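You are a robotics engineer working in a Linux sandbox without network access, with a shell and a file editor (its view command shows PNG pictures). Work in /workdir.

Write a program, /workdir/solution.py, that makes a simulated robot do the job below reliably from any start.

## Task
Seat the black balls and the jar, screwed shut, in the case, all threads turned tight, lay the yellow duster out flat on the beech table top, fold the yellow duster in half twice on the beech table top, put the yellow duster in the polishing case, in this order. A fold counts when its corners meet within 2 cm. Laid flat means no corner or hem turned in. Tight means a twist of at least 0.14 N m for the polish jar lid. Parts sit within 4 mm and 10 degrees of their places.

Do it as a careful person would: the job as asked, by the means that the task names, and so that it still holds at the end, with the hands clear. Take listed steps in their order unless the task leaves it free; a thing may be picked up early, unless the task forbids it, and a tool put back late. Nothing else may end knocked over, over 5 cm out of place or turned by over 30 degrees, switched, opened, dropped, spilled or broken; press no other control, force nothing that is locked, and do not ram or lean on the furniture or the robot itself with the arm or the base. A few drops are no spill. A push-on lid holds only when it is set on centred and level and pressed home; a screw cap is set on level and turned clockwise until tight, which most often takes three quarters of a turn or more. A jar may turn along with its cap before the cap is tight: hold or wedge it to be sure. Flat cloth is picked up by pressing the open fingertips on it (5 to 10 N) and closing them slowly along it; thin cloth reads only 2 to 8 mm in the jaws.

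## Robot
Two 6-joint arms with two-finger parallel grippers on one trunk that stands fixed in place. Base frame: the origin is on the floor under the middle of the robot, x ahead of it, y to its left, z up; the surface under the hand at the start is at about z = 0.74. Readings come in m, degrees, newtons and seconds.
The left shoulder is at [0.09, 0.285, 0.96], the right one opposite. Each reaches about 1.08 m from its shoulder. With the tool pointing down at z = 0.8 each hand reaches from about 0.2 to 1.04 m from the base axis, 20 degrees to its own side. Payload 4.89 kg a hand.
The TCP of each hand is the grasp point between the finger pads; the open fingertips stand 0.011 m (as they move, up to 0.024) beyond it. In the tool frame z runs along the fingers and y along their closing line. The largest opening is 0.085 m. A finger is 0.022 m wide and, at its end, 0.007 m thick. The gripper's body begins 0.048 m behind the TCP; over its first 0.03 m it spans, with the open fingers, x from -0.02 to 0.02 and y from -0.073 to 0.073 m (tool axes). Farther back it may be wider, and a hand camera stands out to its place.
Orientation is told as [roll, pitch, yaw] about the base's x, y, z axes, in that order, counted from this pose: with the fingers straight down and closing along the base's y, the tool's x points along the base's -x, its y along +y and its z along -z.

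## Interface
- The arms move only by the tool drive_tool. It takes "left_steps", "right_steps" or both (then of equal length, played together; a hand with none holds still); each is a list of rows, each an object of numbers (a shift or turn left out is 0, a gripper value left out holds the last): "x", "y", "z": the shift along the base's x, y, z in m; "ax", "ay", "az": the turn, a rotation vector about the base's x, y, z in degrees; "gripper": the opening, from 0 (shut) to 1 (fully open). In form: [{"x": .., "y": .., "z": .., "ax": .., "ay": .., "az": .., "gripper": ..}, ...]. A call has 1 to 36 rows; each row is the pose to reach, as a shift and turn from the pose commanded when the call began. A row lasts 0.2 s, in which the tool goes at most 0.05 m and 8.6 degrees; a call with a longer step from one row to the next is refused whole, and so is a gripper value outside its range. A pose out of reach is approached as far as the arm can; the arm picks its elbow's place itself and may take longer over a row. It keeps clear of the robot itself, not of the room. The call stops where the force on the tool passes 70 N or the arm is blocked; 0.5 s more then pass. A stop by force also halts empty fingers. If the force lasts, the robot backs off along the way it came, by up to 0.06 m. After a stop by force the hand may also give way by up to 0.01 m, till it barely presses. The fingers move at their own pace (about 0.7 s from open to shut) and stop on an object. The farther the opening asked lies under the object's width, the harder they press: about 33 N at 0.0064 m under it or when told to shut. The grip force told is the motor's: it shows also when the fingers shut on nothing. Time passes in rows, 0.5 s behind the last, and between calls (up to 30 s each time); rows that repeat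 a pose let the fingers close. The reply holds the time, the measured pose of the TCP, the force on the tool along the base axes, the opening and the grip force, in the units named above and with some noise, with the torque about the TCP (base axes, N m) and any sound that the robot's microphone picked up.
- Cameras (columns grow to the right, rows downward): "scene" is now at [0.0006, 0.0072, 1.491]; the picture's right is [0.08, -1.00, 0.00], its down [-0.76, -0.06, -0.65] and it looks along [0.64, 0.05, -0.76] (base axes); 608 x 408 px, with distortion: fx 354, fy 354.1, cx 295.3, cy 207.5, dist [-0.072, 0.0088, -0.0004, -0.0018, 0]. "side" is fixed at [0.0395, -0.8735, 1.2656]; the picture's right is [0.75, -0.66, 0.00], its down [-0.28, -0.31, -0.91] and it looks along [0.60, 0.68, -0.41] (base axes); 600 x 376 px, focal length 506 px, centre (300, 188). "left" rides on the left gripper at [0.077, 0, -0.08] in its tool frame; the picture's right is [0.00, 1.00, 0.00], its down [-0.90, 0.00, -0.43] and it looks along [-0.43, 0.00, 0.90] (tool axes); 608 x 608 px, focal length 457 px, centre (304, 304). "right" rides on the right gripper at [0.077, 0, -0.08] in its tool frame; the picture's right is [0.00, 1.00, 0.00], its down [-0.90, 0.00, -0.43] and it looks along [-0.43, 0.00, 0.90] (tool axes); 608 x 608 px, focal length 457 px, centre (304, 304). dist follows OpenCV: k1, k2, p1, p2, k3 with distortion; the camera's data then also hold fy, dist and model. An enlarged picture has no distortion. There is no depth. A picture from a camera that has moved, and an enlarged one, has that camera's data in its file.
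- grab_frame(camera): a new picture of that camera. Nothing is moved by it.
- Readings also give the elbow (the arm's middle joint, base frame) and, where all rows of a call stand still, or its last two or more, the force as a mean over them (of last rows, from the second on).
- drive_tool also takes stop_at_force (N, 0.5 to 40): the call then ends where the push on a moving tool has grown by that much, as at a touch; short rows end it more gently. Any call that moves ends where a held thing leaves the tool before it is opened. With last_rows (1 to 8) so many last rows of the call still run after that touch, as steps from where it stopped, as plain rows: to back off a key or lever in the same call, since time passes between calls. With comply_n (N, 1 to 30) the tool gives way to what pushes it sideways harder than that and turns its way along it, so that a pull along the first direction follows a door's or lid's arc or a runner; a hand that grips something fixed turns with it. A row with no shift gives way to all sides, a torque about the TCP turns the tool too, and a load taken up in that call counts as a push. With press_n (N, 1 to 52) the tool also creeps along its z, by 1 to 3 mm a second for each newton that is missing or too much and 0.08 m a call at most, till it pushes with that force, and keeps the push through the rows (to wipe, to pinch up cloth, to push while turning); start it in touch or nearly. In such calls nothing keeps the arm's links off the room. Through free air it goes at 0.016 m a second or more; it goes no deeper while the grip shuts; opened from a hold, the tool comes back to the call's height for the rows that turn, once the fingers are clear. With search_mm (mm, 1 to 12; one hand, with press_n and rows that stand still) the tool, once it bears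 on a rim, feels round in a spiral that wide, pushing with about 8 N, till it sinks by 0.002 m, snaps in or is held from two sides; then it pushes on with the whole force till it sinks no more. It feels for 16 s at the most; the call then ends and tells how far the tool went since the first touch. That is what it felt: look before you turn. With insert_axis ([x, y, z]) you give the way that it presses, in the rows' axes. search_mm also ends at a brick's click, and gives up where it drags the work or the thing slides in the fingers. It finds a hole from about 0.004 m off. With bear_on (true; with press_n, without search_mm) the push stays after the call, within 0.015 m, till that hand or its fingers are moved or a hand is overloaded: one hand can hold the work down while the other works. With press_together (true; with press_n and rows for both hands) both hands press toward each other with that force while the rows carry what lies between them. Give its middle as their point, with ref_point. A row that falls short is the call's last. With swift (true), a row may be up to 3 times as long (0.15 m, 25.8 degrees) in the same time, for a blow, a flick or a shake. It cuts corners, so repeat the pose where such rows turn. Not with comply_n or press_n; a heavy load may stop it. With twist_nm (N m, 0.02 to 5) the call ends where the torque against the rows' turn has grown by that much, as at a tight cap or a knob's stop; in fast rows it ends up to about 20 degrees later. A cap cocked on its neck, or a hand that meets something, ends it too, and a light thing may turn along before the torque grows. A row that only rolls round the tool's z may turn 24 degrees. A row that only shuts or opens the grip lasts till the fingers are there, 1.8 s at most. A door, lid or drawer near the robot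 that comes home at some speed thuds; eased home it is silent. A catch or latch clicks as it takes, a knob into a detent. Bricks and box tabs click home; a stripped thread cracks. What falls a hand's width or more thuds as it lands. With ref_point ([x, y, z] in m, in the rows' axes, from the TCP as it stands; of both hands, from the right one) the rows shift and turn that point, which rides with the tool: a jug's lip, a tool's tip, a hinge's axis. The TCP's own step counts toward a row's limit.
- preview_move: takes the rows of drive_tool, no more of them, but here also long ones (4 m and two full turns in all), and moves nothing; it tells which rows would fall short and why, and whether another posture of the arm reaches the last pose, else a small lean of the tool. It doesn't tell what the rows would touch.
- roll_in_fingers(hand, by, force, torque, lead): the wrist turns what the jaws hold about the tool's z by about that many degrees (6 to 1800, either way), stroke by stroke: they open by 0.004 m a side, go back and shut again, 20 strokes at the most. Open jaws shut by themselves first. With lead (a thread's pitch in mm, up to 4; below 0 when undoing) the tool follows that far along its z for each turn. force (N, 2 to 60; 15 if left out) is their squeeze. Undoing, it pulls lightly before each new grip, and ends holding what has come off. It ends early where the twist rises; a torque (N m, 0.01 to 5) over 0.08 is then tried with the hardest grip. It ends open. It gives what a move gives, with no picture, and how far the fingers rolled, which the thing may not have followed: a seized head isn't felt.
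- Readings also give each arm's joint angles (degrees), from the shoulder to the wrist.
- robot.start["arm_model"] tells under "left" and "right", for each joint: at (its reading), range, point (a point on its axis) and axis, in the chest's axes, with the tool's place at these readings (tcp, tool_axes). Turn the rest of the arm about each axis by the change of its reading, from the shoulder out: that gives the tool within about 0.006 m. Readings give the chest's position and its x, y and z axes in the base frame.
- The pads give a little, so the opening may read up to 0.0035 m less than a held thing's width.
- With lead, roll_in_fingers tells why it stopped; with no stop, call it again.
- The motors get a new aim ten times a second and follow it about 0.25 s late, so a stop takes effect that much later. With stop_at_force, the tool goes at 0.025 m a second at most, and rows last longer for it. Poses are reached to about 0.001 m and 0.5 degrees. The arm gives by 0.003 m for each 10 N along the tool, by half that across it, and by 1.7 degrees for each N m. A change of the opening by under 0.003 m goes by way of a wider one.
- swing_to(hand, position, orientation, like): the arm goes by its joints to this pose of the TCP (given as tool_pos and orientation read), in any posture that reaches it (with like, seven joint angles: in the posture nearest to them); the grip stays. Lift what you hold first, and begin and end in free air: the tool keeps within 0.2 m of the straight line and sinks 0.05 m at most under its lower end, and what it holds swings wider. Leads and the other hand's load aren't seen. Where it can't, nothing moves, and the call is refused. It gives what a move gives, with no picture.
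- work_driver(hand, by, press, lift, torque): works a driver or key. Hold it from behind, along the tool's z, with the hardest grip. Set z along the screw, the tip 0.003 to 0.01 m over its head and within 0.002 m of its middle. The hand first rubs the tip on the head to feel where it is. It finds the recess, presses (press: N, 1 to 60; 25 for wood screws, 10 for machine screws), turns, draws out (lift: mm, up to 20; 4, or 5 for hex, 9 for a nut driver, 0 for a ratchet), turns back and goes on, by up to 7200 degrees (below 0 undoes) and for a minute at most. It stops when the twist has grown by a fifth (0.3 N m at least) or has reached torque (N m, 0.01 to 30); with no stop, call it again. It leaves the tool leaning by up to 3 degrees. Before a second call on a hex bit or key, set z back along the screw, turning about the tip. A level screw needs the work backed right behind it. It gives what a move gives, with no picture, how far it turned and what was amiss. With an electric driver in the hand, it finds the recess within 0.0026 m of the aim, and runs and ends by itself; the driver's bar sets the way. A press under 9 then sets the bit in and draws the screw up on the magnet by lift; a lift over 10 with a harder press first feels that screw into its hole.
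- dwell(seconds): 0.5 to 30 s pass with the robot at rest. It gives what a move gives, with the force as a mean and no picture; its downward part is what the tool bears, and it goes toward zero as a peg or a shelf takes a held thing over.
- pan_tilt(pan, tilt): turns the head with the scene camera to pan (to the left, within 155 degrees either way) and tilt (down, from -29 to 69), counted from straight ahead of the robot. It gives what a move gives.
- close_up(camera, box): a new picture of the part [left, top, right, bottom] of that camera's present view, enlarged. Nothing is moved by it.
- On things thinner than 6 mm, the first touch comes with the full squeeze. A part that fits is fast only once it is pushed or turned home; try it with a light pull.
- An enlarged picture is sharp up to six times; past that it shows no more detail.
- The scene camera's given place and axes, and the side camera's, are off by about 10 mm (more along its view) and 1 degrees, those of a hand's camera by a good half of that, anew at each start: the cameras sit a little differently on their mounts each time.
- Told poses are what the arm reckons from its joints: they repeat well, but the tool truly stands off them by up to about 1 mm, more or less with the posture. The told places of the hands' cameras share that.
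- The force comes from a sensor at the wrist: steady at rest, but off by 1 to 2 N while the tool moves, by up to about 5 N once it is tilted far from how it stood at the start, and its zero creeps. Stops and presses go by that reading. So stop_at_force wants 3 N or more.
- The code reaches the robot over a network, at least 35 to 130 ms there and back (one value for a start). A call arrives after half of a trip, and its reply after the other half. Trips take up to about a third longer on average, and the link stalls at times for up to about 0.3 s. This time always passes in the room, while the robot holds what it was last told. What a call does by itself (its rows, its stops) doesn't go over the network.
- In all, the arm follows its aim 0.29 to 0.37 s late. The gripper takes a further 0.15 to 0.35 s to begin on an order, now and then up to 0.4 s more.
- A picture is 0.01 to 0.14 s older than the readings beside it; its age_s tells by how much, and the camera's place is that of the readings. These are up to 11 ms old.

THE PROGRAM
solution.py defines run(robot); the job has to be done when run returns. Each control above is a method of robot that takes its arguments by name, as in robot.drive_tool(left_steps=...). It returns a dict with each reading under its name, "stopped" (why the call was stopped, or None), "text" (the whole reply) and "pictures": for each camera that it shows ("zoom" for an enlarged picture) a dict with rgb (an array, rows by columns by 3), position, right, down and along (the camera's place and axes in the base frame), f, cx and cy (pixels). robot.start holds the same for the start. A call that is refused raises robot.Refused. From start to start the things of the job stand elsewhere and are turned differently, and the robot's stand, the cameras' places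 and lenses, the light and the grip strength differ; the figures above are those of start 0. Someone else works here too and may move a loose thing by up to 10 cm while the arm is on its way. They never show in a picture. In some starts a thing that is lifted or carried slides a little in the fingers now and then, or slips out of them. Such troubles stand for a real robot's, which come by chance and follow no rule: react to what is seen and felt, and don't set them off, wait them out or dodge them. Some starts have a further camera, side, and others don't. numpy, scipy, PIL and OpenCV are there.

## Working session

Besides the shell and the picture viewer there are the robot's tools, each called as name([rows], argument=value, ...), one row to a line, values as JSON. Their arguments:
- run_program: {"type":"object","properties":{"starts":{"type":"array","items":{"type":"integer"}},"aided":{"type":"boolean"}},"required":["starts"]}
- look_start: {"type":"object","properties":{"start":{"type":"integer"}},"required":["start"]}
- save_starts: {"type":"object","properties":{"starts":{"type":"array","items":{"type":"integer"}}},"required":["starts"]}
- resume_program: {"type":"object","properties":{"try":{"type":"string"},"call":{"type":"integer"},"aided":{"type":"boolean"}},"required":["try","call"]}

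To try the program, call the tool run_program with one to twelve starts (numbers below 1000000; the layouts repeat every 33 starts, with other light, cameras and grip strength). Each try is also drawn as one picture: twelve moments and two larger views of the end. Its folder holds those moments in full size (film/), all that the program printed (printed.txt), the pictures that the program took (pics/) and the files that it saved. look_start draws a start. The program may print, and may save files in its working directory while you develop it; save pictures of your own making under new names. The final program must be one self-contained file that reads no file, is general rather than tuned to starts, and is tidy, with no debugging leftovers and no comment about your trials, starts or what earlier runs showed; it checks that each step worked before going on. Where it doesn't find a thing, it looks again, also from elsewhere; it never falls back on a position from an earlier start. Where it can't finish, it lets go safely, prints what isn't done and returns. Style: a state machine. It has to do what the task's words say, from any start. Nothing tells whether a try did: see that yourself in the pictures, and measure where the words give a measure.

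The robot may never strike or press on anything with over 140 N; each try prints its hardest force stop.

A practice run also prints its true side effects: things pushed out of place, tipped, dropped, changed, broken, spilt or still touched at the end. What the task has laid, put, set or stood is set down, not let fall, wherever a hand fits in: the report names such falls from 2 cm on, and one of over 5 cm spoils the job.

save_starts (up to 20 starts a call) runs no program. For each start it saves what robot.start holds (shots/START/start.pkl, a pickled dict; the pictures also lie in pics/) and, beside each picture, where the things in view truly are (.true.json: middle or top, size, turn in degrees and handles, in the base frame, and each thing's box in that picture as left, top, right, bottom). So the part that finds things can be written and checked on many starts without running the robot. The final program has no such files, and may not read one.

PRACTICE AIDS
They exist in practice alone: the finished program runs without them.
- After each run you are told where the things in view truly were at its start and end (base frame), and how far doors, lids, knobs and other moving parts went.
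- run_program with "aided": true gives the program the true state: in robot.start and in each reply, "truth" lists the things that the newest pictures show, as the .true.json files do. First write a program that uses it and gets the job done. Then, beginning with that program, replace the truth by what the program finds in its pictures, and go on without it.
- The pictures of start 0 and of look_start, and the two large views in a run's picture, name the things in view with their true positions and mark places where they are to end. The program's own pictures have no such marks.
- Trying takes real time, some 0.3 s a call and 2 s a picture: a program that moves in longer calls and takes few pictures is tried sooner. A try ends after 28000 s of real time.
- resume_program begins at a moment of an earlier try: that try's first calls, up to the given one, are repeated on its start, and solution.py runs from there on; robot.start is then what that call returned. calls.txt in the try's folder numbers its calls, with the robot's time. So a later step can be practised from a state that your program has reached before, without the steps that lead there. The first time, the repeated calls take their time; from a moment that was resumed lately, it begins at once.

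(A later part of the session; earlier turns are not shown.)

```bash
cd /workdir && cat src/h_fingers.py src/j_job.py
```

```text
# ---------------------------------------------------------------- handling cloth

# A hold closes the fingers along a bearing: astride a point or, with a sweep, one finger from that point to the other.
# It then takes the point through its stops: rows of x, y, height over the table, turn, and lean in x and y.
Hold = namedtuple("Hold", "point closing sweep stops best_lean", defaults=[np.zeros(2)])
Move = namedtuple("Move", "cost routes")
PINCH_FORCE, STROKE_FORCE = 7, 5
PINCH_WIDTH, EDGE_WIDTH, SLIDE_WIDTH = 0.036, 0.045, 0.08
ONE_LAYER, TWO_LAYERS = 0.0013, 0.0018


def stop(point, height, turn=0.0, lean=(0.0, 0.0)):
    return np.r_[point, height, turn, lean]


def carried(point, first, way):
    """The stops of a point that rides with a frame through a list of frames and heights."""
    turns = np.unwrap([0] + [frame.angle - first.angle for frame, _ in way], period=360)[1:]
    return [stop(frame.to_base(first.to_local(point)), height, turn) for (frame, height), turn in zip(way, turns)]


def cheapest(moves):
    return min(filter(None, moves), key=lambda move: move.cost, default=None)


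def lower_tip(yaw, lean, width):
    """The end, in tool axes, of the lower pad of a hand that leans along its closing line."""
    return np.array([0.0, -np.sign(heading(yaw + 90) @ lean) * width / 2, tip_length(width)])


class Fingers:
    """Plans and makes the moves of one or both hands on cloth."""

    def __init__(self, rig):
        self.rig = rig

    def postures(self, hand, hold, slack, tilts):
        """The poses in which a hand can begin a hold, each with its cost and the tilt that it keeps."""
        arm, postures = self.rig.arms[hand], []
        azimuths = [arm.azimuth(point) for point in (hold.point, hold.stops[-1])]
        for turn, side, tilt in itertools.product(range(-slack, slack + 1, 15), (90, -90), tilts):
            yaw = azimuths[0] + wrap(hold.closing + side + turn - azimuths[0])
            wound = max(abs(yaw - azimuths[0]), abs(yaw + hold.stops[-1][3] - azimuths[1]))
            middle = above(hold.point + hold.sweep / 2 * heading(hold.closing + turn), 0.0)
            pose = arm.pitching(TIP, middle, yaw, tilt) if wound < 155 else None
            if pose is not None:
                cost = abs(turn) / 25 + distance(pose[4:], hold.best_lean) / 20 + (wound / 140) ** 3
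                postures.append((cost, pose, tilt))
        return postures

    def route(self, hand, hold, first, tilt):
        """A hold's poses: open, closed, and through its stops; None if one is out of reach."""
        arm, line = self.rig.arms[hand], heading(first[3] + 90)
        sweep = hold.sweep * np.sign(line @ heading(hold.closing))
        poses = [first, shifted(first, sweep / 2 * line)]
        for x, y, height, turn, *lean in divided(hold.stops):
            yaw = first[3] + turn
            point = above((x, y) + sweep * heading(yaw + 90), height)
            if height < 0.021 and not any(lean):
                pose = arm.pitching(TIP, point, yaw, tilt, 44)
            else:
                pose = arm.leaning(TIP, point, yaw, lean + tilt * heading(yaw), 76)
            if pose is None or np.linalg.norm(pose[4:]) > 50 + 60 * height:
                return None
            poses.append(pose)
        return [raised(pose, FINGER_HALF_WIDTH * np.sin(np.radians(np.linalg.norm(pose[4:])))) for pose in poses]

    def plan(self, holds, slack=0):
        """The cheapest move that gives one or two holds to the hands, or None."""
        tilts = (0,) if len(holds) == 1 else (0, 10, -10, 20, -20)
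        postures = {(hand, index): self.postures(hand, hold, slack, tilts)
                    for hand in HANDS for index, hold in enumerate(holds)}

        @functools.cache
        def route(hand, index, choice):
            return self.route(hand, holds[index], *postures[hand, index][choice][1:])

        def best(hands):
            options = [[(posture[0], hand, index, choice) for choice, posture in enumerate(postures[hand, index])]
                       for index, hand in enumerate(hands)]
            for picks in sorted(itertools.product(*options), key=lambda picks: sum(pick[0] for pick in picks))[:250]:
                routes = {pick[1]: route(*pick[1:]) for pick in picks}
                if all(routes.values()) and (len(holds) == 1 or all(
                        self.rig.gap(dict(zip(routes, poses))) > 0.02 for poses in zip(*routes.values()))):
                    leans = [distance(poses[-1][4:], hold.stops[-1][4:] + hold.best_lean)
                             for poses, hold in zip(routes.values(), holds)]
                    return Move(sum(pick[0] for pick in picks) + sum(leans) / 30, routes)
            return None

        return cheapest(map(best, itertools.permutations(HANDS, len(holds))))

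    def edge_plan(self, approach, stops):
        """A move that leads the lower fingertip under an edge and takes that through some stops, or None."""
        moves, lean = [], stops[0][4:]
        for hand, arm in self.rig.arms.items():
            yaw = arm.azimuth(approach[0]) + wrap(bearing(lean) + 90 - arm.azimuth(approach[0]), 180)
            route = [pose_with(lower_tip(yaw, lean, EDGE_WIDTH), point, yaw, lean) for point in approach]
            route += [pose_with(TIP, above(row, row[2]), yaw + row[3], row[4:]) for row in divided(stops, 2)]
            spare = min(map(arm.spare, route))
            if spare > 0 and min(math.hypot(*joint[:2]) for joint in arm.wrist(route[0])) > TRUNK_ROOM:
                moves.append(Move(-spare, {hand: route}))
        return cheapest(moves)

    def slide_plan(self, start, end, turn, lag):
        """A move that keeps both open fingertips on the table between two points, and overturns by a lag; or None."""
        moves = []
        for (hand, arm), roll in itertools.product(self.rig.arms.items(), range(-60, 61, 15)):
            yaw = arm.azimuth(start) + roll - (turn + lag) / 2
            route = [arm.pitching(UP * tip_length(SLIDE_WIDTH), above(point, 0.0), yaw + angle)
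                     for point, angle in ((start, 0), (end, turn + lag), (end, turn))]
            if all(pose is not None for pose in route):
                lean = sum(np.linalg.norm(pose[4:]) for pose in route[:2])
                moves.append(Move(lean / 25 + abs(roll) / 300, {hand: route}))
        return cheapest(moves)

    def hover(self, poses, width, height=0.12):
        """Brings the hands over these poses."""
        self.rig.travel({hand: self.rig.arms[hand].lifted(pose, height) for hand, pose in poses.items()}, height, width)

    def press(self, hands, force, depth=0.035):
        for hand in hands:
            self.rig.touch(hand, depth)
        self.rig.call("drive_tool", **{hand + "_steps": [{"z": 0.0}] * 5 for hand in hands}, press_n=force)

    def land(self, move, width, force, floor=0.0):
        """Presses the fingertips on the cloth where a move begins; it may lie this high over the table."""
        if move is None:
            raise Setback("the duster lies out of reach")
        poses = {hand: raised(route[0], floor) for hand, route in move.routes.items()}
        self.hover(poses, width)
        self.rig.move_all({hand: [raised(pose, 0.04), raised(pose, 0.014)] for hand, pose in poses.items()}, pace=0.025)
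        self.press(poses, force, floor + 0.035)

    def rub(self, shifts, widths, force):
        """Takes the pressed fingertips slowly from one opening to another while the hands shift."""
        shares, steps = np.r_[np.linspace(0, 1, 12), 1], {}
        for hand, shift in shifts.items():
            pose = self.rig.pose(hand)
            steps[hand + "_steps"] = [self.rig.row(pose, shifted(pose, late * shift), np.interp(share, (0, 1), widths))
                                      for late, share in itertools.pairwise(shares)]
        self.rig.call("drive_tool", **steps, press_n=force)

    def begin(self, move, widths, force, floor=0.0):
        self.land(move, widths[0], force, floor)
        self.rub({hand: route[1] - route[0] for hand, route in move.routes.items()}, widths, force)
        self.rig.follow({hand: [raised(self.rig.pose(hand), 0.007)] for hand in move.routes}, pace=0.002)

    def pinch(self, move, width, floor=0.0, force=PINCH_FORCE):
        self.begin(move, (width, 0.0), force, floor)
        self.check_hold(move.routes)

    def check_hold(self, hands, least=ONE_LAYER):
        DBG.widths(hands)  #DBG
        if min(map(self.rig.width, hands)) < least:
            raise Setback("the fingers have no hold of the duster")

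    def clamp(self, move):
        """Brings the lower finger up under an overhanging edge, and takes hold."""
        (hand, route), = move.routes.items()
        self.hover({hand: route[0]}, EDGE_WIDTH)
        self.rig.move(hand, raised(route[0], 0.04), route[0], pace=0.02)
        self.rig.move(hand, *route[1:3], pace=0.007)
        self.close_down(hand)

    def close_down(self, hand):
        """Shuts the upper finger on the lower one, which keeps its place."""
        pose = self.rig.pose(hand)
        yaw, lean = pose[3], pose[4:]
        anchor = raised(place_of(lower_tip(yaw, lean, EDGE_WIDTH), pose), 0.001)
        rows = [self.rig.row(pose, pose_with(lower_tip(yaw, lean, width), anchor, yaw, lean), width)
                for width in np.r_[np.linspace(EDGE_WIDTH, 0, 10), 0, 0]]
        self.rig.call("drive_tool", **{hand + "_steps": rows})

    def drag(self, routes):
        """Takes the pressed fingertips along these routes from where they are, and lifts them off."""
        rig = self.rig
        rig.follow({hand: [shifted(rig.pose(hand), pose - route[0]) for pose in route[1:]]
                    for hand, route in routes.items()}, pace=0.012, turn_pace=5, press_n=STROKE_FORCE)
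        self.withdraw(routes)

    def slide(self, move, width):
        self.land(move, width, STROKE_FORCE, floor=0.01)
        self.drag(move.routes)

    def carry(self, move, first=2, last=None, pace=0.025):
        self.rig.move_all({hand: route[first:last] for hand, route in move.routes.items()}, pace=pace)
        if last:
            self.check_hold(move.routes)

    def stretch(self, move, slack):
        """Draws the hands apart until the held hem is taut; returns the move, widened to match."""
        rig = self.rig
        poses = {hand: rig.pose(hand) for hand in HANDS}
        out = {hand: unit(place_of(TIP, poses[hand]) - place_of(TIP, poses[OTHER[hand]])) for hand in HANDS}
        taut = rig.follow({hand: [shifted(poses[hand], out[hand] * slack / 2)] for hand in HANDS},
                          pace=0.002, stop_at_force=3)
        gain = distance(rig.pose("left")[:3], poses["left"][:3]) - 0.004 * bool(taut)
        return move._replace(routes={hand: [shifted(pose, gain * out[hand]) for pose in route]
                                     for hand, route in move.routes.items()})

    def withdraw(self, hands):
        rig = self.rig
        rig.follow({hand: [rig.arms[hand].lifted(rig.pose(hand), 0.1)] for hand in hands}, pace=0.02)

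    def brush_off(self, hands, way, rise):
        """Opens the fingers a little and draws them off the cloth this way, which lays the held part down."""
        rig = self.rig
        rig.follow({hand: [raised(rig.pose(hand), rise / 3)] * 3 for hand in hands}, width=0.016)
        ends = {hand: shifted(rig.pose(hand), np.r_[0.03 * way, rise]) for hand in hands}
        rig.follow({hand: [rig.arms[hand].lifted(end, 0)] for hand, end in ends.items()}, pace=0.01)
        self.withdraw(hands)

    def unpinch(self, move, width):
        """Makes a move's last leg pressed on the cloth and opens on the way, which draws the pinched folds flat."""
        shifts = {}
        for hand, route in move.routes.items():
            step, line = route[-4] - route[-5], heading(route[-5][3] + 90)
            shifts[hand] = np.r_[line * np.copysign(math.hypot(*step[:2]), line @ step[:2]), step[2:]]
        self.press(shifts, STROKE_FORCE)
        self.rub(shifts, (0.004, width + 0.004), STROKE_FORCE)
        self.drag({hand: route[-4:] for hand, route in move.routes.items()})


# ---------------------------------------------------------------- the state machine

class State(enum.Enum):
    """The states, each with what it sees to and how often it may be entered."""
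    FIND_TABLE = ("finding the table", 4)
    CALIBRATE = ("measuring the hand cameras", 5)
    SURVEY = ("finding the case", 5)
    BALLS = ("seating the balls", 16)
    JAR = ("seating the jar", 14)
    LID = ("screwing the jar shut", 10)
    INSPECT = ("looking at the duster", 170)
    SPREAD = ("laying the duster flat", 110)
    FOLD_ONCE = ("the first fold", 14)
    FOLD_TWICE = ("the second fold", 24)
    STOW = ("putting the duster in the case", 20)
    CHECK = ("the last check", 5)
    DONE = ("nothing", 1)


class Job:
    """Runs the states; each has a method of its name that makes one attempt and returns the next state."""

    def __init__(self, robot):
        self.rig = Rig(robot)
        self.bench = Bench(self.rig)
        self.packer, self.folder = Packer(self.bench), Folder(self.bench)
        self.shape = None

    def find_table(self, attempt):
        self.bench.find_table(attempt)
        return State.CALIBRATE

    def calibrate(self, attempt):
        self.bench.calibrate(attempt)
        return State.SURVEY

    def survey(self, attempt):
        self.bench.survey(attempt)
        return State.BALLS

    def balls(self, _):
        return State.JAR if self.packer.seat_balls() else State.BALLS

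    def jar(self, _):
        return State.LID if self.packer.seat_jar() else State.JAR

    def lid(self, _):
        return State.INSPECT if self.packer.screw_lid() else State.LID

    def inspect(self, _):
        folder, folds = self.folder, len(self.folder.spines)
        self.shape = folder.see()
        if not self.shape.is_folded(folder.spines):
            return State.SPREAD
        if folds == 2:
            return State.CHECK if folder.is_stowed(self.shape) else State.STOW
        if min(map(folder.room_by_case, self.shape.outline[::10])) < 0.005:
            return State.SPREAD
        return State.FOLD_TWICE if folds else State.FOLD_ONCE

    def spread(self, _):
        self.folder.spread(self.shape)
        return State.INSPECT

    def fold_once(self, _):
        if not self.folder.square(self.shape):
            self.folder.fold_once(self.shape)
        return State.INSPECT

    def fold_twice(self, _):
        self.folder.fold_twice(self.shape)
        return State.INSPECT

    def stow(self, _):
        self.bench.see_case()
        self.folder.stow(self.shape)
        return State.INSPECT

    def check(self, _):
        view = self.bench.see_case()
        if self.packer.free_seats(view, BALL):
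            return State.BALLS
        return State.JAR if self.packer.free_seats(view, LID) else State.DONE

    def let_go(self):
        """Sets down whatever the hands still hold, the duster well inside the table, and lifts them clear."""
        rig = self.rig
        holding = [hand for hand in HANDS if rig.width(hand) > 0.0005
                   and (rig.width(hand) < 0.01 or rig.readings[hand + "_grip_force"] > 5)]
        with contextlib.suppress(Setback, rig.robot.Refused):
            poses = {hand: rig.pose(hand) for hand in holding if rig.width(hand) < 0.01}
            if any(pose[2] > TABLE_Z + 0.04 for pose in poses.values()):
                middle = np.mean([pose[:2] for pose in poses.values()], axis=0)
                shift = self.bench.on_table(middle, 0.24) - middle
                rig.travel({hand: rig.arms[hand].lifted(np.r_[above(pose[:2] + shift, 0), pose[3], 0, 0], 0.09)
                            for hand, pose in poses.items()}, 0.3)
        for hand in HANDS:
            with contextlib.suppress(rig.robot.Refused):
                if hand in holding:
                    rig.touch(hand, rig.pose(hand)[2] - TABLE_Z)
        for hand in HANDS:
            with contextlib.suppress(rig.robot.Refused):
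                if rig.pose(hand)[2] < TABLE_Z + 0.1:
                    rig.follow({hand: [raised(rig.pose(hand), 0.002)] * 3}, width=rig.width(hand) + 0.016)
                    self.folder.fingers.withdraw([hand])

    def run(self):
        state, visits = State.FIND_TABLE, Counter()
        state = getattr(self, "first", state)  #DBG
        while state is not State.DONE and visits[state] < state.value[1]:
            visits[state] += 1
            DBG.log("STATE", state.name); DBG.hook(self, state)  #DBG
            try:
                state = getattr(self, state.name.lower())(visits[state] - 1)
            except (Setback, self.rig.robot.Refused) as trouble:
                print(f"Setback in {state.value[0]}: {trouble}")
                DBG.note(setback=str(trouble))  #DBG
                self.let_go()
                if state in (State.SPREAD, State.FOLD_ONCE, State.FOLD_TWICE, State.STOW):
                    state = State.INSPECT
        with contextlib.suppress(Setback, self.rig.robot.Refused):
            self.rig.travel({})
        print("The job is done." if state is State.DONE else f"Not done: {state.value[0]} and what follows it.")


def run(robot):
    Job(robot).run()
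```

```bash
cd /workdir && cat src/i_folder.py
```

```text
# ---------------------------------------------------------------- spreading, folding and stowing

PINCH_DEPTH, BUNCH_DEPTH, BUNCH_WIDTH, BUNCH_FORCE = 0.015, 0.055, 0.08, 9
OVERHANG, BRINK_GAP = 0.028, 0.005


class Folder:
    """Spreads, folds and stows the duster."""

    def __init__(self, bench):
        self.bench, self.rig, self.fingers = bench, bench.rig, Fingers(bench.rig)
        self.site = self.place = None
        self.hangs = self.strokes = self.spins = self.tugs = 0
        self.spines, self.held, self.tried = [], [], []

    def laid(self, place, move, spines=()):
        """Notes where a move has left the duster, where it held it, and the bearings of the spines of its folds."""
        self.place, self.spines = place, list(spines)
        self.held = [place_of(TIP, route[-1])[:2] for route in move.routes.values()]
        self.tried, self.strokes, self.spins, self.tugs = [], 0, 0, 0

    def choose_site(self):
        """The place and direction for spreading the duster that both hands reach best."""
        bench, choices = self.bench, []
        for along, turn in itertools.product(np.arange(-0.5, 0.5, 0.02), range(-60, 61, 30)):
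            depth = 0.05 + DUSTER_SIDE / 2 * abs(heading(turn)).sum()
            site = Frame(bench.table.to_base([depth - bench.half[0], along]), bench.table.angle + turn)
            corners = site.to_base(rectangle(DUSTER_SIDE / 2))
            room = self.room_by_case(site.origin) - 0.002 * abs(turn)
            if abs(along) < bench.half[1] - 0.23 and room > 0.21:
                reach = max(distance(corner, self.rig.arms[hand].base[:2]) for corner, hand in zip(corners[::3], HANDS))
                choices.append((max(reach, 0.9) + 0.01 * reach - 0.3 * min(room, 0.27) + abs(turn) / 900, site))
        return min(choices, key=lambda choice: choice[0])[1]

    def trail(self, length):
        """Frames and heights that let this much hanging cloth down before the table and draw it onto the edge."""
        table, site = self.bench.table, self.site
        slant = (site.angle - table.angle) / 2
        depth, along = table.to_local(site.origin) + (self.bench.half[0], 0)
        edge = table.to_base([-self.bench.half[0], along - depth * np.tan(np.radians(slant))])
        before = Frame(edge - 0.04 * table.axes[0], table.angle)
        return [(before, length + 0.05), (before, length - 0.08),
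                (Frame(edge + 0.2 * length * table.axes[0], table.angle + 0.7 * slant), 0.05)]

    def ahead(self, along):
        return Frame(self.site.to_base([along, 0]), self.site.angle)

    def see(self):
        """The duster's shape, from a view of all of it."""
        bench = self.bench
        self.site = self.site or self.choose_site()
        wide = (find_duster(view, view.ground(view.centre), 0.5, 0.002) for view in bench.search_views())
        known = [] if self.place is None else [self.place]
        for place in itertools.chain(known, (shape.centre for shape in wide if shape)):
            for _ in range(3):
                shape = find_duster(bench.overview(place, 0.52, lean=-12), place)
                if shape is None or shape.is_whole() and distance(shape.centre, place) < 0.08:
                    break
                place = shape.centre
            if shape:
                self.place = shape.centre
                DBG.cloth("seen"); DBG.pics[-1]["tag"] = "duster"; DBG.seen = DBG.pics[-1]; DBG.note(folds=len(self.spines), cover=shape.cover); DBG.snap(self)  #DBG
                return shape
        raise Setback("the duster is not in sight")

    def draw_out(self, tip, floor=0.0):
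        """Hangs the duster from one tip and trails it over the site; tells whether that could be done."""
        middle = self.site.origin + 0.02 * self.away()
        way = unit(self.bench.table.axes[0] + 0.7 * self.away())
        point, turn = tip.point + PINCH_DEPTH * tip.inward, wrap(bearing(-way) - bearing(tip.inward))
        stops = [stop(point, 0.06), stop((point + self.place) / 2, 0.25)]
        stops += [stop(middle + along * way, height, turn) for along, height in (
            (-0.14, 0.41), (-0.14, 0.38), (0.14, 0.035), (0.15, 0.004), (0.24, 0.004))]
        move = self.fingers.plan([Hold(point, bearing(tip.inward), PINCH_WIDTH, stops)], slack=45)
        if move:
            DBG.note(op="single", picks=[tip.point], cost=move.cost)  #DBG
            self.tried.append(tip.point)
            self.fingers.pinch(move, PINCH_WIDTH, floor)
            self.fingers.carry(move, last=-4, pace=0.035)
            self.hangs = 0
            self.laid(middle + 0.05 * way, move)
            self.fingers.unpinch(move, PINCH_WIDTH)
        return bool(move)

    def hem(self, tips):
        """The frame midway between two tips that faces away from the rest of the duster."""
        a, b = (tip.point for tip in tips)
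        out = heading(bearing(a - b) + 90)
        return Frame((a + b) / 2, bearing(out * np.sign(out @ (a - self.place))))

    def hang_plan(self, tips):
        """A move that lifts the duster by two tips and draws it over the table's edge onto the site, same side up."""
        hem, holds = self.hem(tips), []
        if abs(wrap(self.bench.table.angle - hem.angle)) > 110:
            return None
        way = [(Frame(hem.to_base([-0.02, 0]), hem.angle), 0.04),
               (Frame((hem.origin + self.place) / 2, hem.angle), 0.28),
               *self.trail(DUSTER_SIDE), (self.ahead(0.06), 0.02), (self.ahead(0.05), 0.004), (self.ahead(0.15), 0.004)]
        for tip in tips:
            point = tip.point + PINCH_DEPTH * tip.inward
            side = np.sign(hem.to_local(point)[1])
            closing = hem.angle + 180 + 20 * side
            holds.append(Hold(point, closing, PINCH_WIDTH, carried(point, hem, way), 10 * heading(closing + 90 * side)))
        return self.fingers.plan(holds, slack=45)

    def lay_out(self, shape, tips):
        """Lays the duster out by two tips, or first turns it for that; tells whether either could be done."""
        move, facing = self.hang_plan(tips), self.hem(tips).angle
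        if self.spins < 2 and (move is None or move.cost > 2.6 + self.spins and abs(wrap(facing - self.site.angle)) > 30):
            self.spins += 1
            self.slide(Frame(self.place, facing), self.ahead(-0.02), lag=40 * shape.cover)
            return True
        if move is None:
            return False
        DBG.note(op="pair", picks=[tip.point for tip in tips], cost=move.cost, ends=[r[-1] for r in move.routes.values()])  #DBG
        self.tried += [tip.point for tip in tips]
        self.fingers.pinch(move, PINCH_WIDTH)
        self.hangs += 1
        self.fingers.carry(move, last=7, pace=0.035)
        slack = DUSTER_SIDE - 0.005 - distance(tips[0].point, tips[1].point)
        if slack > 0.01:
            move = self.fingers.stretch(move, slack)
        self.fingers.carry(move, first=7, last=-4, pace=0.03)
        self.laid(self.ahead(-0.02).origin, move)
        self.fingers.unpinch(move, PINCH_WIDTH)
        return True

    def smooth(self, corner, inward, reach):
        """Pins the cloth with one finger this far inside a corner, and strokes it lightly outward with the other."""
        move = self.fingers.plan([Hold(corner, bearing(inward), reach, [stop(corner, 0.03)])], slack=30)
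        if move:
            (hand, route), = move.routes.items()
            poses = [shifted(pose, np.r_[np.zeros(4), -1.8 * inward]) for pose in route[1::-1]]
            self.fingers.begin(move._replace(routes={hand: poses}), (0.003, reach), STROKE_FORCE + 1)
            self.fingers.withdraw([hand])

    def tidy(self, shape):
        """Strokes out the corners of a nearly flat duster that fall short; tells whether there were any."""
        dents = [(corner, -depth_in(shape.outline, corner)) for corner in shape.corners()]
        dents = [(corner, dent) for corner, dent in dents if 0.007 < dent < 0.05]
        self.strokes += 1
        for corner, dent in dents:
            DBG.note(op="smooth", picks=[d[0] for d in dents])  #DBG
            inward = unit(shape.centre - corner)
            self.smooth(corner + max(0.0, 2 * dent - 0.065) * inward, inward, min(0.08, 0.06 + dent))
        return bool(dents)

    def square(self, shape):
        """Draws the shorter diagonal of a duster that lies askew out to the other's length; tells whether it did."""
        corners = shape.corners()
        short, long = sorted((corners[::2], corners[1::2]), key=lambda ends: distance(*ends))
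        lack, holds = (distance(*long) - distance(*short)) / 2, []
        if lack < 0.004 or self.tugs >= 3:
            return False
        for corner in short:
            out = unit(corner - shape.centre)
            point = corner - 0.035 * out
            holds.append(Hold(point, bearing(out), 0.0, [stop(point, 0), stop(point + (lack / 2 + 0.001 + 0.002 * self.tugs) * out, 0)]))
        move = self.fingers.plan(holds, slack=75)
        if move:
            DBG.note(op="tug", picks=list(short), lack=lack, cost=move.cost)  #DBG
            self.tugs += 1
            self.fingers.slide(move, 0.004)
        return bool(move)

    def retried(self, tip, deeper=0.0):
        """A tip, taken further in and valued less for each time that the fingers missed it."""
        misses = sum(distance(tip.point, point) < 0.03 for point in self.tried)
        point = self.bench.on_table(tip.point + (deeper + 0.005 * misses) * tip.inward, 0.0)
        return Tip(point, tip.inward, tip.merit - 0.4 * misses)

    def hem_merit(self, shape, tips):
        """The log of the odds that two tips are the ends of one hem, less if it has to be turned or was just held."""
        a, b = (tip.point for tip in tips)
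        across = Frame(a, bearing(b - a)).to_local(shape.outline)[:, 1]
        bulge, misfit = min(across.max(), -across.min()), abs(shape.way_round(a, b) - 0.29)
        merit = 0.8 * sum(tip.merit for tip in tips) - 0.87 * np.log(10 * misfit + 0.1) - 24 * bulge
        again = sum(distance(point, held) < 0.06 for point in (a, b) for held in self.held) >= 2
        turn = abs(wrap(self.hem(tips).angle - self.site.angle))
        return merit - 200 * max(distance(a, b) - 0.297, 0) - 2 * again - (0.2 + self.spins) * turn / 120

    def spread(self, shape):
        """Opens the duster further: by two tips, or by one where that has long been in vain."""
        if len(self.spines) == 2:
            self.hangs = math.inf
        self.spines = []
        if min(map(self.room_by_case, shape.outline[::10])) < 0.005:
            tips = [self.retried(tip, 0.015) for tip in shape.tips()]
            if any(self.draw_out(tip, CASE_HEIGHT) for tip in sorted(tips, key=lambda tip: -tip.merit)):
                return
        if shape.cover > 0.88 and not self.strokes and self.tidy(shape):
            return
        tips = [self.retried(tip) for tip in shape.tips() if self.room_by_case(tip.point) > 0.025]
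        pairs = [(a, b) for a, b in itertools.combinations(tips, 2) if 0.15 < distance(a.point, b.point) < 0.315]
        pairs.sort(key=lambda pair: -self.hem_merit(shape, pair))
        patience = np.interp(shape.cover, (0.3, 0.6, 0.9), (3, 6, 12))
        if self.hangs < patience and any(self.lay_out(shape, pair) for pair in pairs[:5]):
            return
        tips.sort(key=lambda tip: -tip.merit - 15 * distance(tip.point, shape.centre))
        if not any(map(self.draw_out, tips)):
            raise Setback("no tip of the duster is in reach")

    def away(self):
        """The way from the case toward the site, square to the case's side."""
        case = self.bench.case
        return max((sign * axis for axis in case.axes for sign in (1, -1)),
                   key=lambda way: way @ (self.site.origin - case.origin))

    def turn_over_plan(self, brink, length):
        """A move that takes the end that overhangs at a brink and lays it on the other, this far in."""
        start, held = brink.to_base([BRINK_GAP, 0]), DUSTER_SIDE - length - BRINK_GAP
        run = length + BRINK_GAP - held - 0.007
        approach = [above(brink.to_base([out, 0]), height)
                    for out, height in ((0.045, -0.028), (BRINK_GAP + 0.003, -0.026), (BRINK_GAP, 0.002))]
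        for first in (70, 63, 56, 49):
            arc = ((0, 0, first), (0.04, 0.12, 0.75 * first), (0.2, 0.28, 22), (0.5, 0.38, 0), (0.8, 0.28, -22),
                   (0.98, 0.11, -45), (1, 0, -52))
            move = self.fingers.edge_plan(approach, [
                stop(start - along * run * brink.axes[0], 0.009 + rise * run, lean=-lean * brink.axes[0])
                for along, rise, lean in arc])
            if move:
                return move._replace(cost=-first)
        return None

    def choose_brink(self):
        """A place on the table's edge, facing outward, from which a hand can make the second fold."""
        bench, choices = self.bench, []
        for turn, along in itertools.product((90, 180, 270), np.arange(-0.5, 0.5, 0.02)):
            depth, width = bench.half[::-1] if turn % 180 else bench.half
            side = Frame(bench.table.origin, bench.table.angle + turn)
            brink = Frame(side.to_base([depth, along]), side.angle)
            if abs(along) < width - 0.1 and self.room_by_case(brink.to_base([-0.2, 0])) > 0.22:
                move = self.turn_over_plan(brink, DUSTER_SIDE - OVERHANG)
                if move:
                    detour = distance(brink.origin, self.site.origin) + abs(brink.axes[0] @ self.site.axes[0])
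                    choices.append((move.cost + 30 * detour, brink))
        if not choices:
            raise Setback("no edge of the table is in reach")
        return min(choices, key=lambda choice: choice[0])[1]

    def halving_plan(self, ends):
        """A move that lifts the duster by the ends of a midline and draws it, doubled, onto the site."""
        line, angle = unit(ends[1] - ends[0]), self.bench.table.angle
        first = Frame(ends.mean(axis=0), angle + wrap(bearing(line) + 90 - angle, 180))
        way = [(first, 0.06), (first, 0.18), *self.trail(DUSTER_SIDE / 2), (self.ahead(0.01), 0.025),
               (self.ahead(0.035), 0.004)]
        holds = []
        for point in (ends[0] + 0.017 * line, ends[1] - 0.017 * line):
            stops = np.array(carried(point, first, way))
            stops[-3:, 4:] = -35 * self.site.axes[0]
            holds.append(Hold(point, first.angle, 0.0, stops))
        move = self.fingers.plan(holds)
        return move and move._replace(cost=move.cost + abs(first.angle - angle) / 60)

    def fold_once(self, shape):
        """Lifts the duster along its midline, so that it hangs double, and lays it down."""
        middles = midpoints(shape.outline[cdist(shape.corners(), shape.outline).argmin(axis=1)])
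        move = cheapest(self.halving_plan(ends) for ends in (middles[::2], middles[1::2]))
        if move is None:
            self.slide(box_around(shape.outline, self.site.angle)[0], self.site)
            return
        self.bench.overview(self.place, 0.5, -80); DBG.pics[-1]["tag"] = "side"  #DBG
        DBG.note(op="fold1", picks=[place_of(TIP, r[0])[:2] for r in move.routes.values()], cost=move.cost)  #DBG
        self.fingers.pinch(move, 0.034)
        self.fingers.carry(move, last=7)
        self.fingers.carry(move, first=7)
        self.laid(self.ahead(-0.035).origin, move, [self.site.angle])
        self.fingers.brush_off(HANDS, self.site.axes[0], 0.009)

    def fold_twice(self, shape):
        """Slides one end of the halved duster over the table's edge, takes it there and lays it on the other."""
        brink, middles = self.choose_brink(), midpoints(shape.corners())
        inner, outer = sorted(max(middles[::2], middles[1::2], key=lambda ends: distance(*ends)), key=brink.axes[0].dot)
        way, length = unit(outer - inner), -brink.to_local(inner)[0] - 0.003 * bool(self.tried)
        move = self.turn_over_plan(Frame(inner + length * way, bearing(way)), length)
        if move is None or abs(wrap(bearing(way) - brink.angle)) > 6 or abs(length + OVERHANG - DUSTER_SIDE) > 0.007:
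            self.slide(Frame(inner + (DUSTER_SIDE - 0.1) * way, bearing(way)),
                       Frame(brink.to_base([OVERHANG - 0.1, 0]), brink.angle))
            return
        DBG.note(op="fold2", picks=[inner, outer])  #DBG
        self.tried.append(outer)
        self.fingers.clamp(move)
        self.fingers.check_hold(move.routes, TWO_LAYERS if len(self.tried) < 3 else 0.0)
        self.fingers.carry(move, first=3, pace=0.02)
        self.laid(inner + DUSTER_SIDE / 4 * way, move, [*self.spines, bearing(way)])
        DBG.pic(next(iter(move.routes)), "laid")  #DBG
        self.fingers.brush_off(move.routes, -way, 0.015)

    def room_by_case(self, point):
        return -depth_in(self.bench.case.to_base(rectangle(CASE_HALF)), point)

    def slide(self, start, goal, lag=0.0):
        """Slides the duster, whose rim may lag in a turn, from one frame to another or as far as a hand reaches well."""
        plans = []
        for share in (1.0, 0.7, 0.5, 0.3):
            shift, turn = share * (goal.origin - start.origin), share * wrap(goal.angle - start.angle)
            move = self.fingers.slide_plan(start.origin, start.origin + shift, turn, np.clip(turn / 2, -lag, lag))
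            plans.append((move.cost - share if move else np.inf, move, shift, turn))
        _, move, shift, turn = min(plans, key=lambda plan: plan[0])
        DBG.note(op="slide", cost=move and move.cost)  #DBG
        self.fingers.slide(move, SLIDE_WIDTH)
        end = Frame(start.origin + shift, start.angle + turn)
        self.place, *self.held = end.to_base(start.to_local([self.place, *self.held]))
        self.spines = [spine + turn for spine in self.spines]

    def is_stowed(self, shape):
        return (abs(self.bench.case.to_local(shape.outline) - TRAY_AT) < TRAY_HALF + 0.002).all()

    def stow(self, shape):
        """Slides the folded duster up to the case, bunches its closed corner and draws it over the rim into the tray."""
        across = bearing(-self.away())
        side = np.sign(heading(across - 90) @ self.bench.table.axes[0])
        tray = Frame(self.bench.case.to_base(TRAY_AT), across - 45 * side)
        ready = Frame(tray.to_base([-0.25, -0.044 * side]), tray.angle + 10 * side)
        apex = max(shape.corners(), key=sum(map(heading, self.spines)).dot)
        packet = Frame(shape.centre, bearing(apex - shape.centre))
        point, turn = apex - BUNCH_DEPTH * packet.axes[0], wrap(tray.angle - packet.angle)
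        end = distance(point, packet.origin)
        way = (-0.064, 0.021 * side, 0.06), (end - 0.03, 0.005 * side, 0.035), (end, 0, 0.015), (end, 0, 0.015)
        stops = [stop(point + 0.01 * packet.axes[0], 0.06)] + [stop(tray.to_base(at), rise, turn) for *at, rise in way]
        move = self.fingers.plan([Hold(point, packet.angle + 90, 0.0, stops)])
        in_place = move and abs(wrap(ready.angle - packet.angle)) < 12 and distance(packet.origin, ready.origin) < 0.02
        if distance(packet.origin, tray.origin) < 0.045:
            self.slide(packet, tray)
        elif not in_place and self.room_by_case(packet.origin) > 0.05:
            self.slide(packet, ready)
        else:
            DBG.note(op="stow", picks=[point])  #DBG
            self.fingers.pinch(move, BUNCH_WIDTH, CASE_HEIGHT / 2, BUNCH_FORCE)
            self.fingers.carry(move, last=5, pace=0.015)
            DBG.pic(next(iter(move.routes)), "laid")  #DBG
            self.fingers.carry(move, first=5, last=-4, pace=0.015)
            DBG.pic(next(iter(move.routes)), "laid")  #DBG
            self.laid(tray.origin, move, [spine + turn for spine in self.spines])
            self.fingers.unpinch(move, BUNCH_WIDTH)
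```

```bash
cd /workdir && cat an.py && cat tmp/g7.py && cat tmp/g6.py && cat src/dbg.py && cat exp/full.py
```

```text
import sys,pickle,glob,json,os
sys.path.insert(0,'/workdir')
from lib import *
from mont import mont
def load(d):
    P=pickle.load(open(d+'/pics.pkl','rb'))
    for p in P: p['dir']=d
    return P
def view(p):
    q=dict(p['pic']);q['rgb']=cv2.imdecode(q['rgb'],1)
    return View(q) if p['pose'] is None else View.of_hand(q,p['pose'],p['mount'])
def dirs(n): return sorted(glob.glob(f'/workdir/runs/{int(n):03d}_*'),key=lambda d:int(''.join(c for c in d.split('start')[1].split('_')[0] if c.isdigit())))
def true(p,name,key='centre'): return [t for t in (p['truth'] or []) if t['name']==name and key in t]
def top(p,half=0.22,mark=True):
    v=view(p);c=v.ground([304,226]);s=find_duster(v,c)
    if s: c=s.centre
    pl=Plan(v,c,half,0.001,0.002);im=pl.rgb[...,::-1].copy()
    if mark:
        for t in true(p,'yellow duster'):
            for k in t['own_corners']: cv2.circle(im,tuple(map(int,pl.to_cells(v.ground(v.project(np.array(k)),0.002)))),3,(255,0,0),-1)
        for k in p.get('picks',[]): cv2.circle(im,tuple(map(int,pl.to_cells(k))),9,(0,0,255),2)
    return np.ascontiguousarray(im.transpose(1,0,2)[::-1,::-1])
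def states(n,cols=6,w=160,sel=None):
    ims=[];lab=[]
    for d in dirs(n):
        s=d.split('start')[1]
        if sel and s not in sel: continue
        P=[p for p in load(d) if p['tag']=='duster']
        r=[top(p) for p in P];l=[f"{s} #{p['n']}" for p in P]
        k=-len(r)%cols;ims+=r+[np.zeros((10,10,3),'u1')]*k;lab+=l+['']*k
    return ims,lab
def num(d): return d.split('start')[1]
def gaps(K):
    D=cdist(K,K)*1000; return round(min(max(D[0,1],D[2,3]),max(D[0,3],D[1,2]))),round(D.max())
def steps(n,keep=lambda s:True,cols=12,w=150,half=0.2,sel=None):
    ims=[];lab=[]
    for d in dirs(n):
        if not os.path.exists(d+'/pics.pkl') or sel and int(num(d)) not in sel: continue
        P=[p for p in load(d) if 'step' in p and keep(p['step'])]
        r=[top(p,half) for p in P];l=[]
        for p in P:
            t=true(p,'yellow duster'); l.append(f"{num(d)} {p['step']} "+(f"{t[0]['lies_open']} "+('' if p['step'][0]=='s' else str(gaps(t[0]['own_corners'])[t[0]['lies_open']<.38])) if t else ''))
        k=-len(r)%cols;ims+=r+[np.zeros((10,10,3),'u1')]*k;lab+=l+['']*k
    mont(ims,'tmp/m.png',cols,w,lab)
def seq(n,keep=lambda s:True,cols=17,w=115,half=0.19,sel=None):
    ims=[];lab=[]
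    for d in dirs(n):
        if not os.path.exists(d+'/pics.pkl') or sel and int(num(d)) not in sel: continue
        P=[p for p in load(d) if p['tag']=='duster' and keep(p)]
        r=[top(p,half) for p in P];l=[]
        for i,p in enumerate(P):
            op=p.get('op','')
            l.append((num(d)+' ' if i==0 else '')+(p.get('variant','pair')+'f'*bool(p.get('flips'))+'s'*('stretch' in p) if op=='pair' else op)+'!'*('setback' in p)+'L'*(min(p.get('widths2',[1]))<.0007))
        k=-len(r)%cols;ims+=r+[np.zeros((10,10,3),'u1')]*k;lab+=l+['']*k
    mont(ims,'tmp/m.png',cols,w,lab)
def K_(p): t=true(p,'yellow duster'); return np.array(t[0]['own_corners']) if t else np.zeros((4,3))
def shape_(p): v=view(p); return find_duster(v,v.ground([304,226]))
def seq(n,keep=lambda s:True,cols=17,w=115,half=0.19,sel=None,pad=True):
    ims=[];lab=[]
    for d in dirs(n):
        if not os.path.exists(d+'/pics.pkl') or sel and int(num(d)) not in sel: continue
        P=[p for p in load(d) if p['tag']=='duster' and keep(p)]
        r=[top(p,half) for p in P];l=[(num(d)+' ' if i==0 else '')+p.get('op','')+'!'*('setback' in p) for i,p in enumerate(P)]
        k=-len(r)%cols*pad;ims+=r+[np.zeros((10,10,3),'u1')]*k;lab+=l+['']*k
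    mont(ims,'tmp/m.png',cols,w,lab)
def q_(p):
    K=K_(p); return round(1000*np.linalg.norm(K-np.roll(K,1,0),axis=1).min()) if p['folds']==0 else gaps(K)[p['folds']-1]
def report(n):
    for d in dirs(n):
        if not os.path.exists(d+'/pics.pkl'): print(num(d),'none'); continue
        P=[p for p in load(d) if p['tag']=='duster']
        print(num(d),' '.join('%s %s%s'%(q_(p) if p['truth'] else '',p.get('op','-'),'!'*('setback' in p)) for p in P))
        T=Counter(l.strip().replace('Setback in ','')[:95] for l in open(d+'/printed.txt')); print('    ',' | '.join(f'{v}x {k}' for k,v in T.items()))
def cstate(p):
    if 'cs' not in p:
        s=shape_(p); K=K_(p); p['cs']=None
        if s and s.cover>.86 and K.any():
            C=s.corners(); j=cdist(K[:,:2],C).argmin(1)
            if len(set(j))==4: p['cs']=[(round(1000*distance(k[:2],C[i])),round(1000*(k[2]-.741)),round(-1000*depth_in(s.outline,C[i])),C[i]) for k,i in zip(K,j)]
    return p['cs']
def trans(ns):
    import collections
    R=collections.defaultdict(list)
    for n in ns:
      for d in dirs(n):
        if not os.path.exists(d+'/pics.pkl'): continue
        P=[p for p in load(d) if p['tag']=='duster']
        for a,b in zip(P,P[1:]):
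            op=a.get('op')
            if op is None or 'setback' in a or not cstate(b): continue
            op=a.get('variant',op)+'f'*bool(a.get('flips')) if op!='smooth' else op
            for i in range(4):
                held=cdist([K_(a)[i,:2]],a['picks']).min()<.06
                if op=='smooth' and not held: continue
                R[op,bool(held)].append((cstate(a)[i][:2] if cstate(a) else None,cstate(b)[i][:2]))
    return R
from an import *
rows=[]
for n in map(int,os.environ['N'].split()):
  for d in dirs(n):
    if not os.path.exists(d+'/pics.pkl'): continue
    for p in load(d):
        if p['tag']=='duster' and p['folds'] and p['truth'] and K_(p).any():
            s=shape_(p); K=K_(p); f=p['folds']; a=bearing(s.centre-(np.median(K[:,:2],0) if f==2 else K[:,:2].mean(0))); DBG.seen={}
            ok=s.is_folded([a] if f==1 else [a-45,a+45]); g=gaps(K)[f-1]; D=DBG.seen
            if D and (not ok or g>17): rows.append((f,int(ok),g,gaps(K[:,:2])[f-1],num(d),p['n'],(D['sides']*1000).round().astype(int).tolist(),round(D['dent']*1000),round(D['step']*1000),'S'*bool(K[:,2].min()>.744)+'O'*bool(K[:,2].min()<.738)))
for r in sorted(rows): print(*r)
from an import *
R=[]
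for n in map(int,os.environ['N'].split()):
  for d in dirs(n):
    if not os.path.exists(d+'/pics.pkl'): continue
    P=[p for p in load(d) if p['tag']=='duster']
    for p,q in zip(P,P[1:]):
        if p.get('op')=='pair' and 'setback' not in p and q['cover']>.86:
            A,B=K_(p),K_(q); E=np.array(p['ends']); tips=np.array([place_of(TIP,e)[:2] for e in E])
            if not B.any() or not A.any(): continue
            J=cdist(tips,B[:,:2]).argmin(1)
            for i,(e,j) in enumerate(zip(E,J)):
                o=J[1-i]; k=(2*j-o)%4; inw=unit(B[o,:2]-B[j,:2]); back=unit(B[k,:2]-B[j,:2])
                R.append((round(1000*distance(B[j],B[k])),num(d),n,'lean in %d back %d'%(e[4:]@inw,e[4:]@back),'closing',round(wrap(e[3]+90-bearing(back),180)*np.sign(np.cross(np.r_[back,0],np.r_[inw,0])[2])),'depth',round(1000*distance(p['picks'][i],A[j,:2])),'z',round(1000*(A[j,2]-.741)),'w',p['widths'][0][i],'before %.2f'%p['cover'],'cost %.1f'%p['cost']))
for r in sorted(R): print(*r)

class _Dbg:
    def __init__(s):
        import time
        s.time=time; s.t0=time.time(); s.n=0; s.pics=[]; s.f=None; s.rig=None; s.tag=''; s.snaps={}; s.on=False
    def log(s,*a):
        if not s.on: return
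        if s.f is None: s.f=open('log.txt','w')
        def f(x):
            if isinstance(x,np.ndarray): return str(np.round(x.astype(float),4).tolist())
            if isinstance(x,(float,np.floating)): return '%.4f'%x
            return str(x)
        s.f.write('#%d t%s '%(s.n,s.rig.readings['time'] if s.rig else 0)+' '.join(f(x) for x in a)+'\n'); s.f.flush()
    def call(s,rig,name,args,reply):
        s.rig=rig; s.n+=1; s.on=True
        if name in('grab_frame','close_up'):
            for c,p in reply['pictures'].items():
                q=dict(p); q['rgb']=cv2.imencode('.png',p['rgb'])[1]
                cam=args['camera']
                s.pics.append(dict(n=s.n,tag=s.tag,cam=cam,pic=q,pose=rig.pose(cam) if cam in HANDS else None,mount=rig.mounts[cam].copy() if cam in HANDS else None,truth=reply.get('truth'),t=rig.readings['time']))
            s.log('  .',name,args,'pic',len(s.pics)-1)
        else:
            hs=[h for h in HANDS if h+'_steps' in args or args.get('hand')==h]
            s.log('  .',name,{k:(len(v) if 'steps' in k else v) for k,v in args.items()},*[x for h in hs for x in (h[0],np.round(rig.pose(h),4)[:3],np.round(rig.pose(h)[3:],1),'w',rig.width(h),'g',rig.readings[h+'_grip_force'],'F',rig.force(h),'Tz',rig.readings[h+'_ft_torque'][2])],'|'.join(l for l in reply['text'].split('\n') if not l.startswith(('time','left_','right_','chest','head','left joints','right joints')))[:330])
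    def hook(s,*a): pass
    def truth(s,name,key='centre'):
        return [t for t in (s.rig.readings.get('truth') or []) if t['name']==name and key in t]
    def cloth(s,tag):
        for t in s.truth('yellow duster'): s.log('TRUE',tag,t['own_corners'],'open',t['lies_open'],'top',t['top_z'],{k:v for k,v in t.items() if k not in('own_corners','lies_open','top_z','name','centre','corners','box')})
    def snap(s,f):
        b=f.bench; fr=lambda x:x and (x.origin.tolist(),x.angle)
        s.snaps[s.n]=dict(spines=[float(x) for x in f.spines],table=fr(b.table),half=b.half.tolist(),case=fr(b.case),site=fr(f.site),place=None if f.place is None else f.place.tolist(),mounts={h:m.tolist() for h,m in b.rig.mounts.items()},model=b.rig.readings['arm_model'])
    def save(s):
        import pickle
        s.log('real seconds',s.time.time()-s.t0,'cpu',s.time.process_time())
        pickle.dump(s.pics,open('pics.pkl','wb')); pickle.dump(s.snaps,open('snaps.pkl','wb'))
DBG=_Dbg()
_K={0: [0.62, 0.368, 0.743, 0.08], 1: [0.674, 0.459, 0.743, 0.08], 2: [0.786, 0.46, 0.793, 0.13], 3: [0.77, 0.311, 0.843, 0.03], 4: [0.774, 0.408, 0.793, 0.08], 5: [0.658, 0.503, 0.793, 0.13], 6: [0.647, 0.259, 0.693, -0.02], 7: [0.69, 0.392, 0.743, 0.03], 8: [0.831, 0.384, 0.843, 0.03], 9: [0.693, 0.479, 0.743, 0.08], 10: [0.912, -0.26, 0.688, -0.504], 11: [0.645, 0.368, 0.743, 0.03], 12: [0.776, 0.351, 0.793, 0.03], 13: [0.79, 0.256, 0.893, -0.12], 14: [0.801, 0.355, 0.843, 0.08], 15: [0.78, 0.345, 0.793, -0.02], 16: [0.67, 0.233, 0.743, -0.07], 17: [0.577, 0.387, 0.643, 0.03], 18: [0.696, 0.377, 0.843, 0.03], 19: [0.682, 0.378, 0.743, 0.03], 20: [0.851, 0.407, 0.893, 0.13], 21: [0.577, 0.402, 0.693, 0.08], 22: [0.745, 0.397, 0.793, 0.08], 23: [0.611, 0.491, 0.743, 0.18], 24: [0.85, 0.206, 0.893, -0.12], 25: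 [0.857, 0.317, 0.893, -0.02], 26: [0.657, 0.451, 0.793, 0.13], 27: [0.666, 0.38, 0.743, 0.13], 28: [0.823, 0.329, 0.843, 0.03], 29: [0.717, 0.453, 0.743, 0.13], 30: [0.717, 0.471, 0.743, 0.13], 31: [0.896, 0.485, 0.943, 0.13], 32: [0.694, 0.302, 0.743, -0.07]}
def WHICH(robot):
    T=robot.start['truth']; q=[t['centre'][:2] for t in T if t['name']=='yellow duster'][0]+[(t.get('centre') or t['top'])[:2] for t in T if t['name']=='beech table top'][0]
    return min(_K,key=lambda k:distance(_K[k],q))
def RESTORE(robot,sn):
    robot.start.setdefault('arm_model',sn['model'])
    r=robot.dwell(seconds=0.5)
    for k,v in r.items(): robot.start.setdefault(k,v)
    rig=Rig(robot); DBG.rig=rig; DBG.on=True; b=Bench(rig); f=Folder(b)
    b.table=Frame(*sn['table']); b.half=np.array(sn['half']); b.case=Frame(*sn['case']); rig.facing=b.table.angle
    f.site=sn['site'] and Frame(*sn['site']); f.place=sn['place'] and np.array(sn['place'])
    rig.mounts={h:np.array(m) for h,m in sn['mounts'].items()}; b.calibrated=set(HANDS)
    f.spines=sn.get('spines',[])
    return rig,b,f
DBG.seen={}; DBG.flips={}
def _note(**k): DBG.seen.update(k); DBG.log('NOTE',*[x for a,b in k.items() for x in (a,np.array(b) if isinstance(b,list) else b)])
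DBG.note=_note
def _widths(hands): DBG.log("NOTE widths",*[DBG.rig.width(h) for h in hands]); DBG.seen.setdefault('widths',[]).append([DBG.rig.width(h) for h in hands])
def _pic(hand,tag): DBG.rig.view(hand); DBG.pics[-1]['tag']=tag; DBG.cloth(tag)
DBG.widths=_widths; DBG.pic=_pic
def _zoom(point,cam='scene',half=0.2,lab=''):
    rig=DBG.rig
    if cam not in DBG.flips: DBG.flips[cam]=View(rig.call('grab_frame',camera=cam)['pictures'][cam]); DBG.pics[-1]['tag']='x'
    v=DBG.flips[cam]; q=above(point,0.02); u=v.project(q); r=half*v.picture['f']/distance(q,v.picture['position']); H,W=v.rgb.shape[:2]
    rig.call('close_up',camera=cam,box=[int(max(0,u[0]-r)),int(max(0,u[1]-.7*r)),int(min(W-1,u[0]+r)),int(min(H-1,u[1]+.7*r))]); DBG.pics[-1].update(tag='zoom',lab=lab); DBG.cloth('zoom '+lab)
DBG.zoom=_zoom
def run(robot):
    job=Job(robot); DBG.rig=job.rig; DBG.on=True
    def hook(j,s):
        if j.rig.readings['time']>1250 and s is State.SPREAD: raise SystemExit
    DBG.hook=hook
    try: job.run()
    except SystemExit: print('CUT')
    finally: DBG.save()
```

```bash
cd /workdir && N="48" python3 - < tmp/g7.py
```

```text
1 0 7 7 193 478 [147, 147, 292, 295] 4 16 
1 0 17 15 185 326 [147, 149, 296, 305] 11 12 
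1 0 17 16 189 335 [146, 147, 292, 293] 6 19 
1 0 26 26 171 478 [144, 149, 297, 303] 14 16 
1 1 25 22 193 286 [145, 151, 297, 301] 11 0 
1 1 36 8 193 302 [145, 149, 287, 288] 6 0 O
2 0 10 9 169 356 [128, 137, 154, 157] 5 8 S
2 0 12 11 169 484 [131, 135, 144, 150] 8 9 S
2 0 12 11 173 328 [136, 140, 149, 154] 8 11 S
2 0 13 12 171 344 [129, 141, 148, 157] 10 9 S
2 0 15 15 167 647 [141, 146, 150, 158] 12 13 S
2 0 16 15 175 381 [123, 139, 141, 158] 10 0 S
2 0 16 16 193 348 [104, 136, 144, 164] 9 9 S
2 0 18 16 165 417 [136, 139, 151, 153] 7 16 S
2 0 19 17 165 655 [139, 141, 152, 155] 8 8 S
2 0 31 31 182 291 [142, 146, 150, 153] 9 13 S
2 0 109 109 182 619 [144, 146, 147, 149] 0 41 
2 1 18 17 196 395 [146, 148, 149, 151] 5 13 
2 1 19 17 165 634 [147, 149, 149, 149] 4 9 
2 1 19 17 193 314 [144, 148, 150, 150] 1 6 
2 1 19 18 165 621 [147, 147, 148, 148] 4 9 
2 1 23 19 165 396 [145, 149, 149, 150] 1 12 
2 1 24 22 165 383 [145, 148, 149, 149] 1 8 
2 1 33 33 182 270 [146, 148, 150, 150] 4 8 
2 1 34 34 182 257 [144, 146, 147, 150] 0 5 
```

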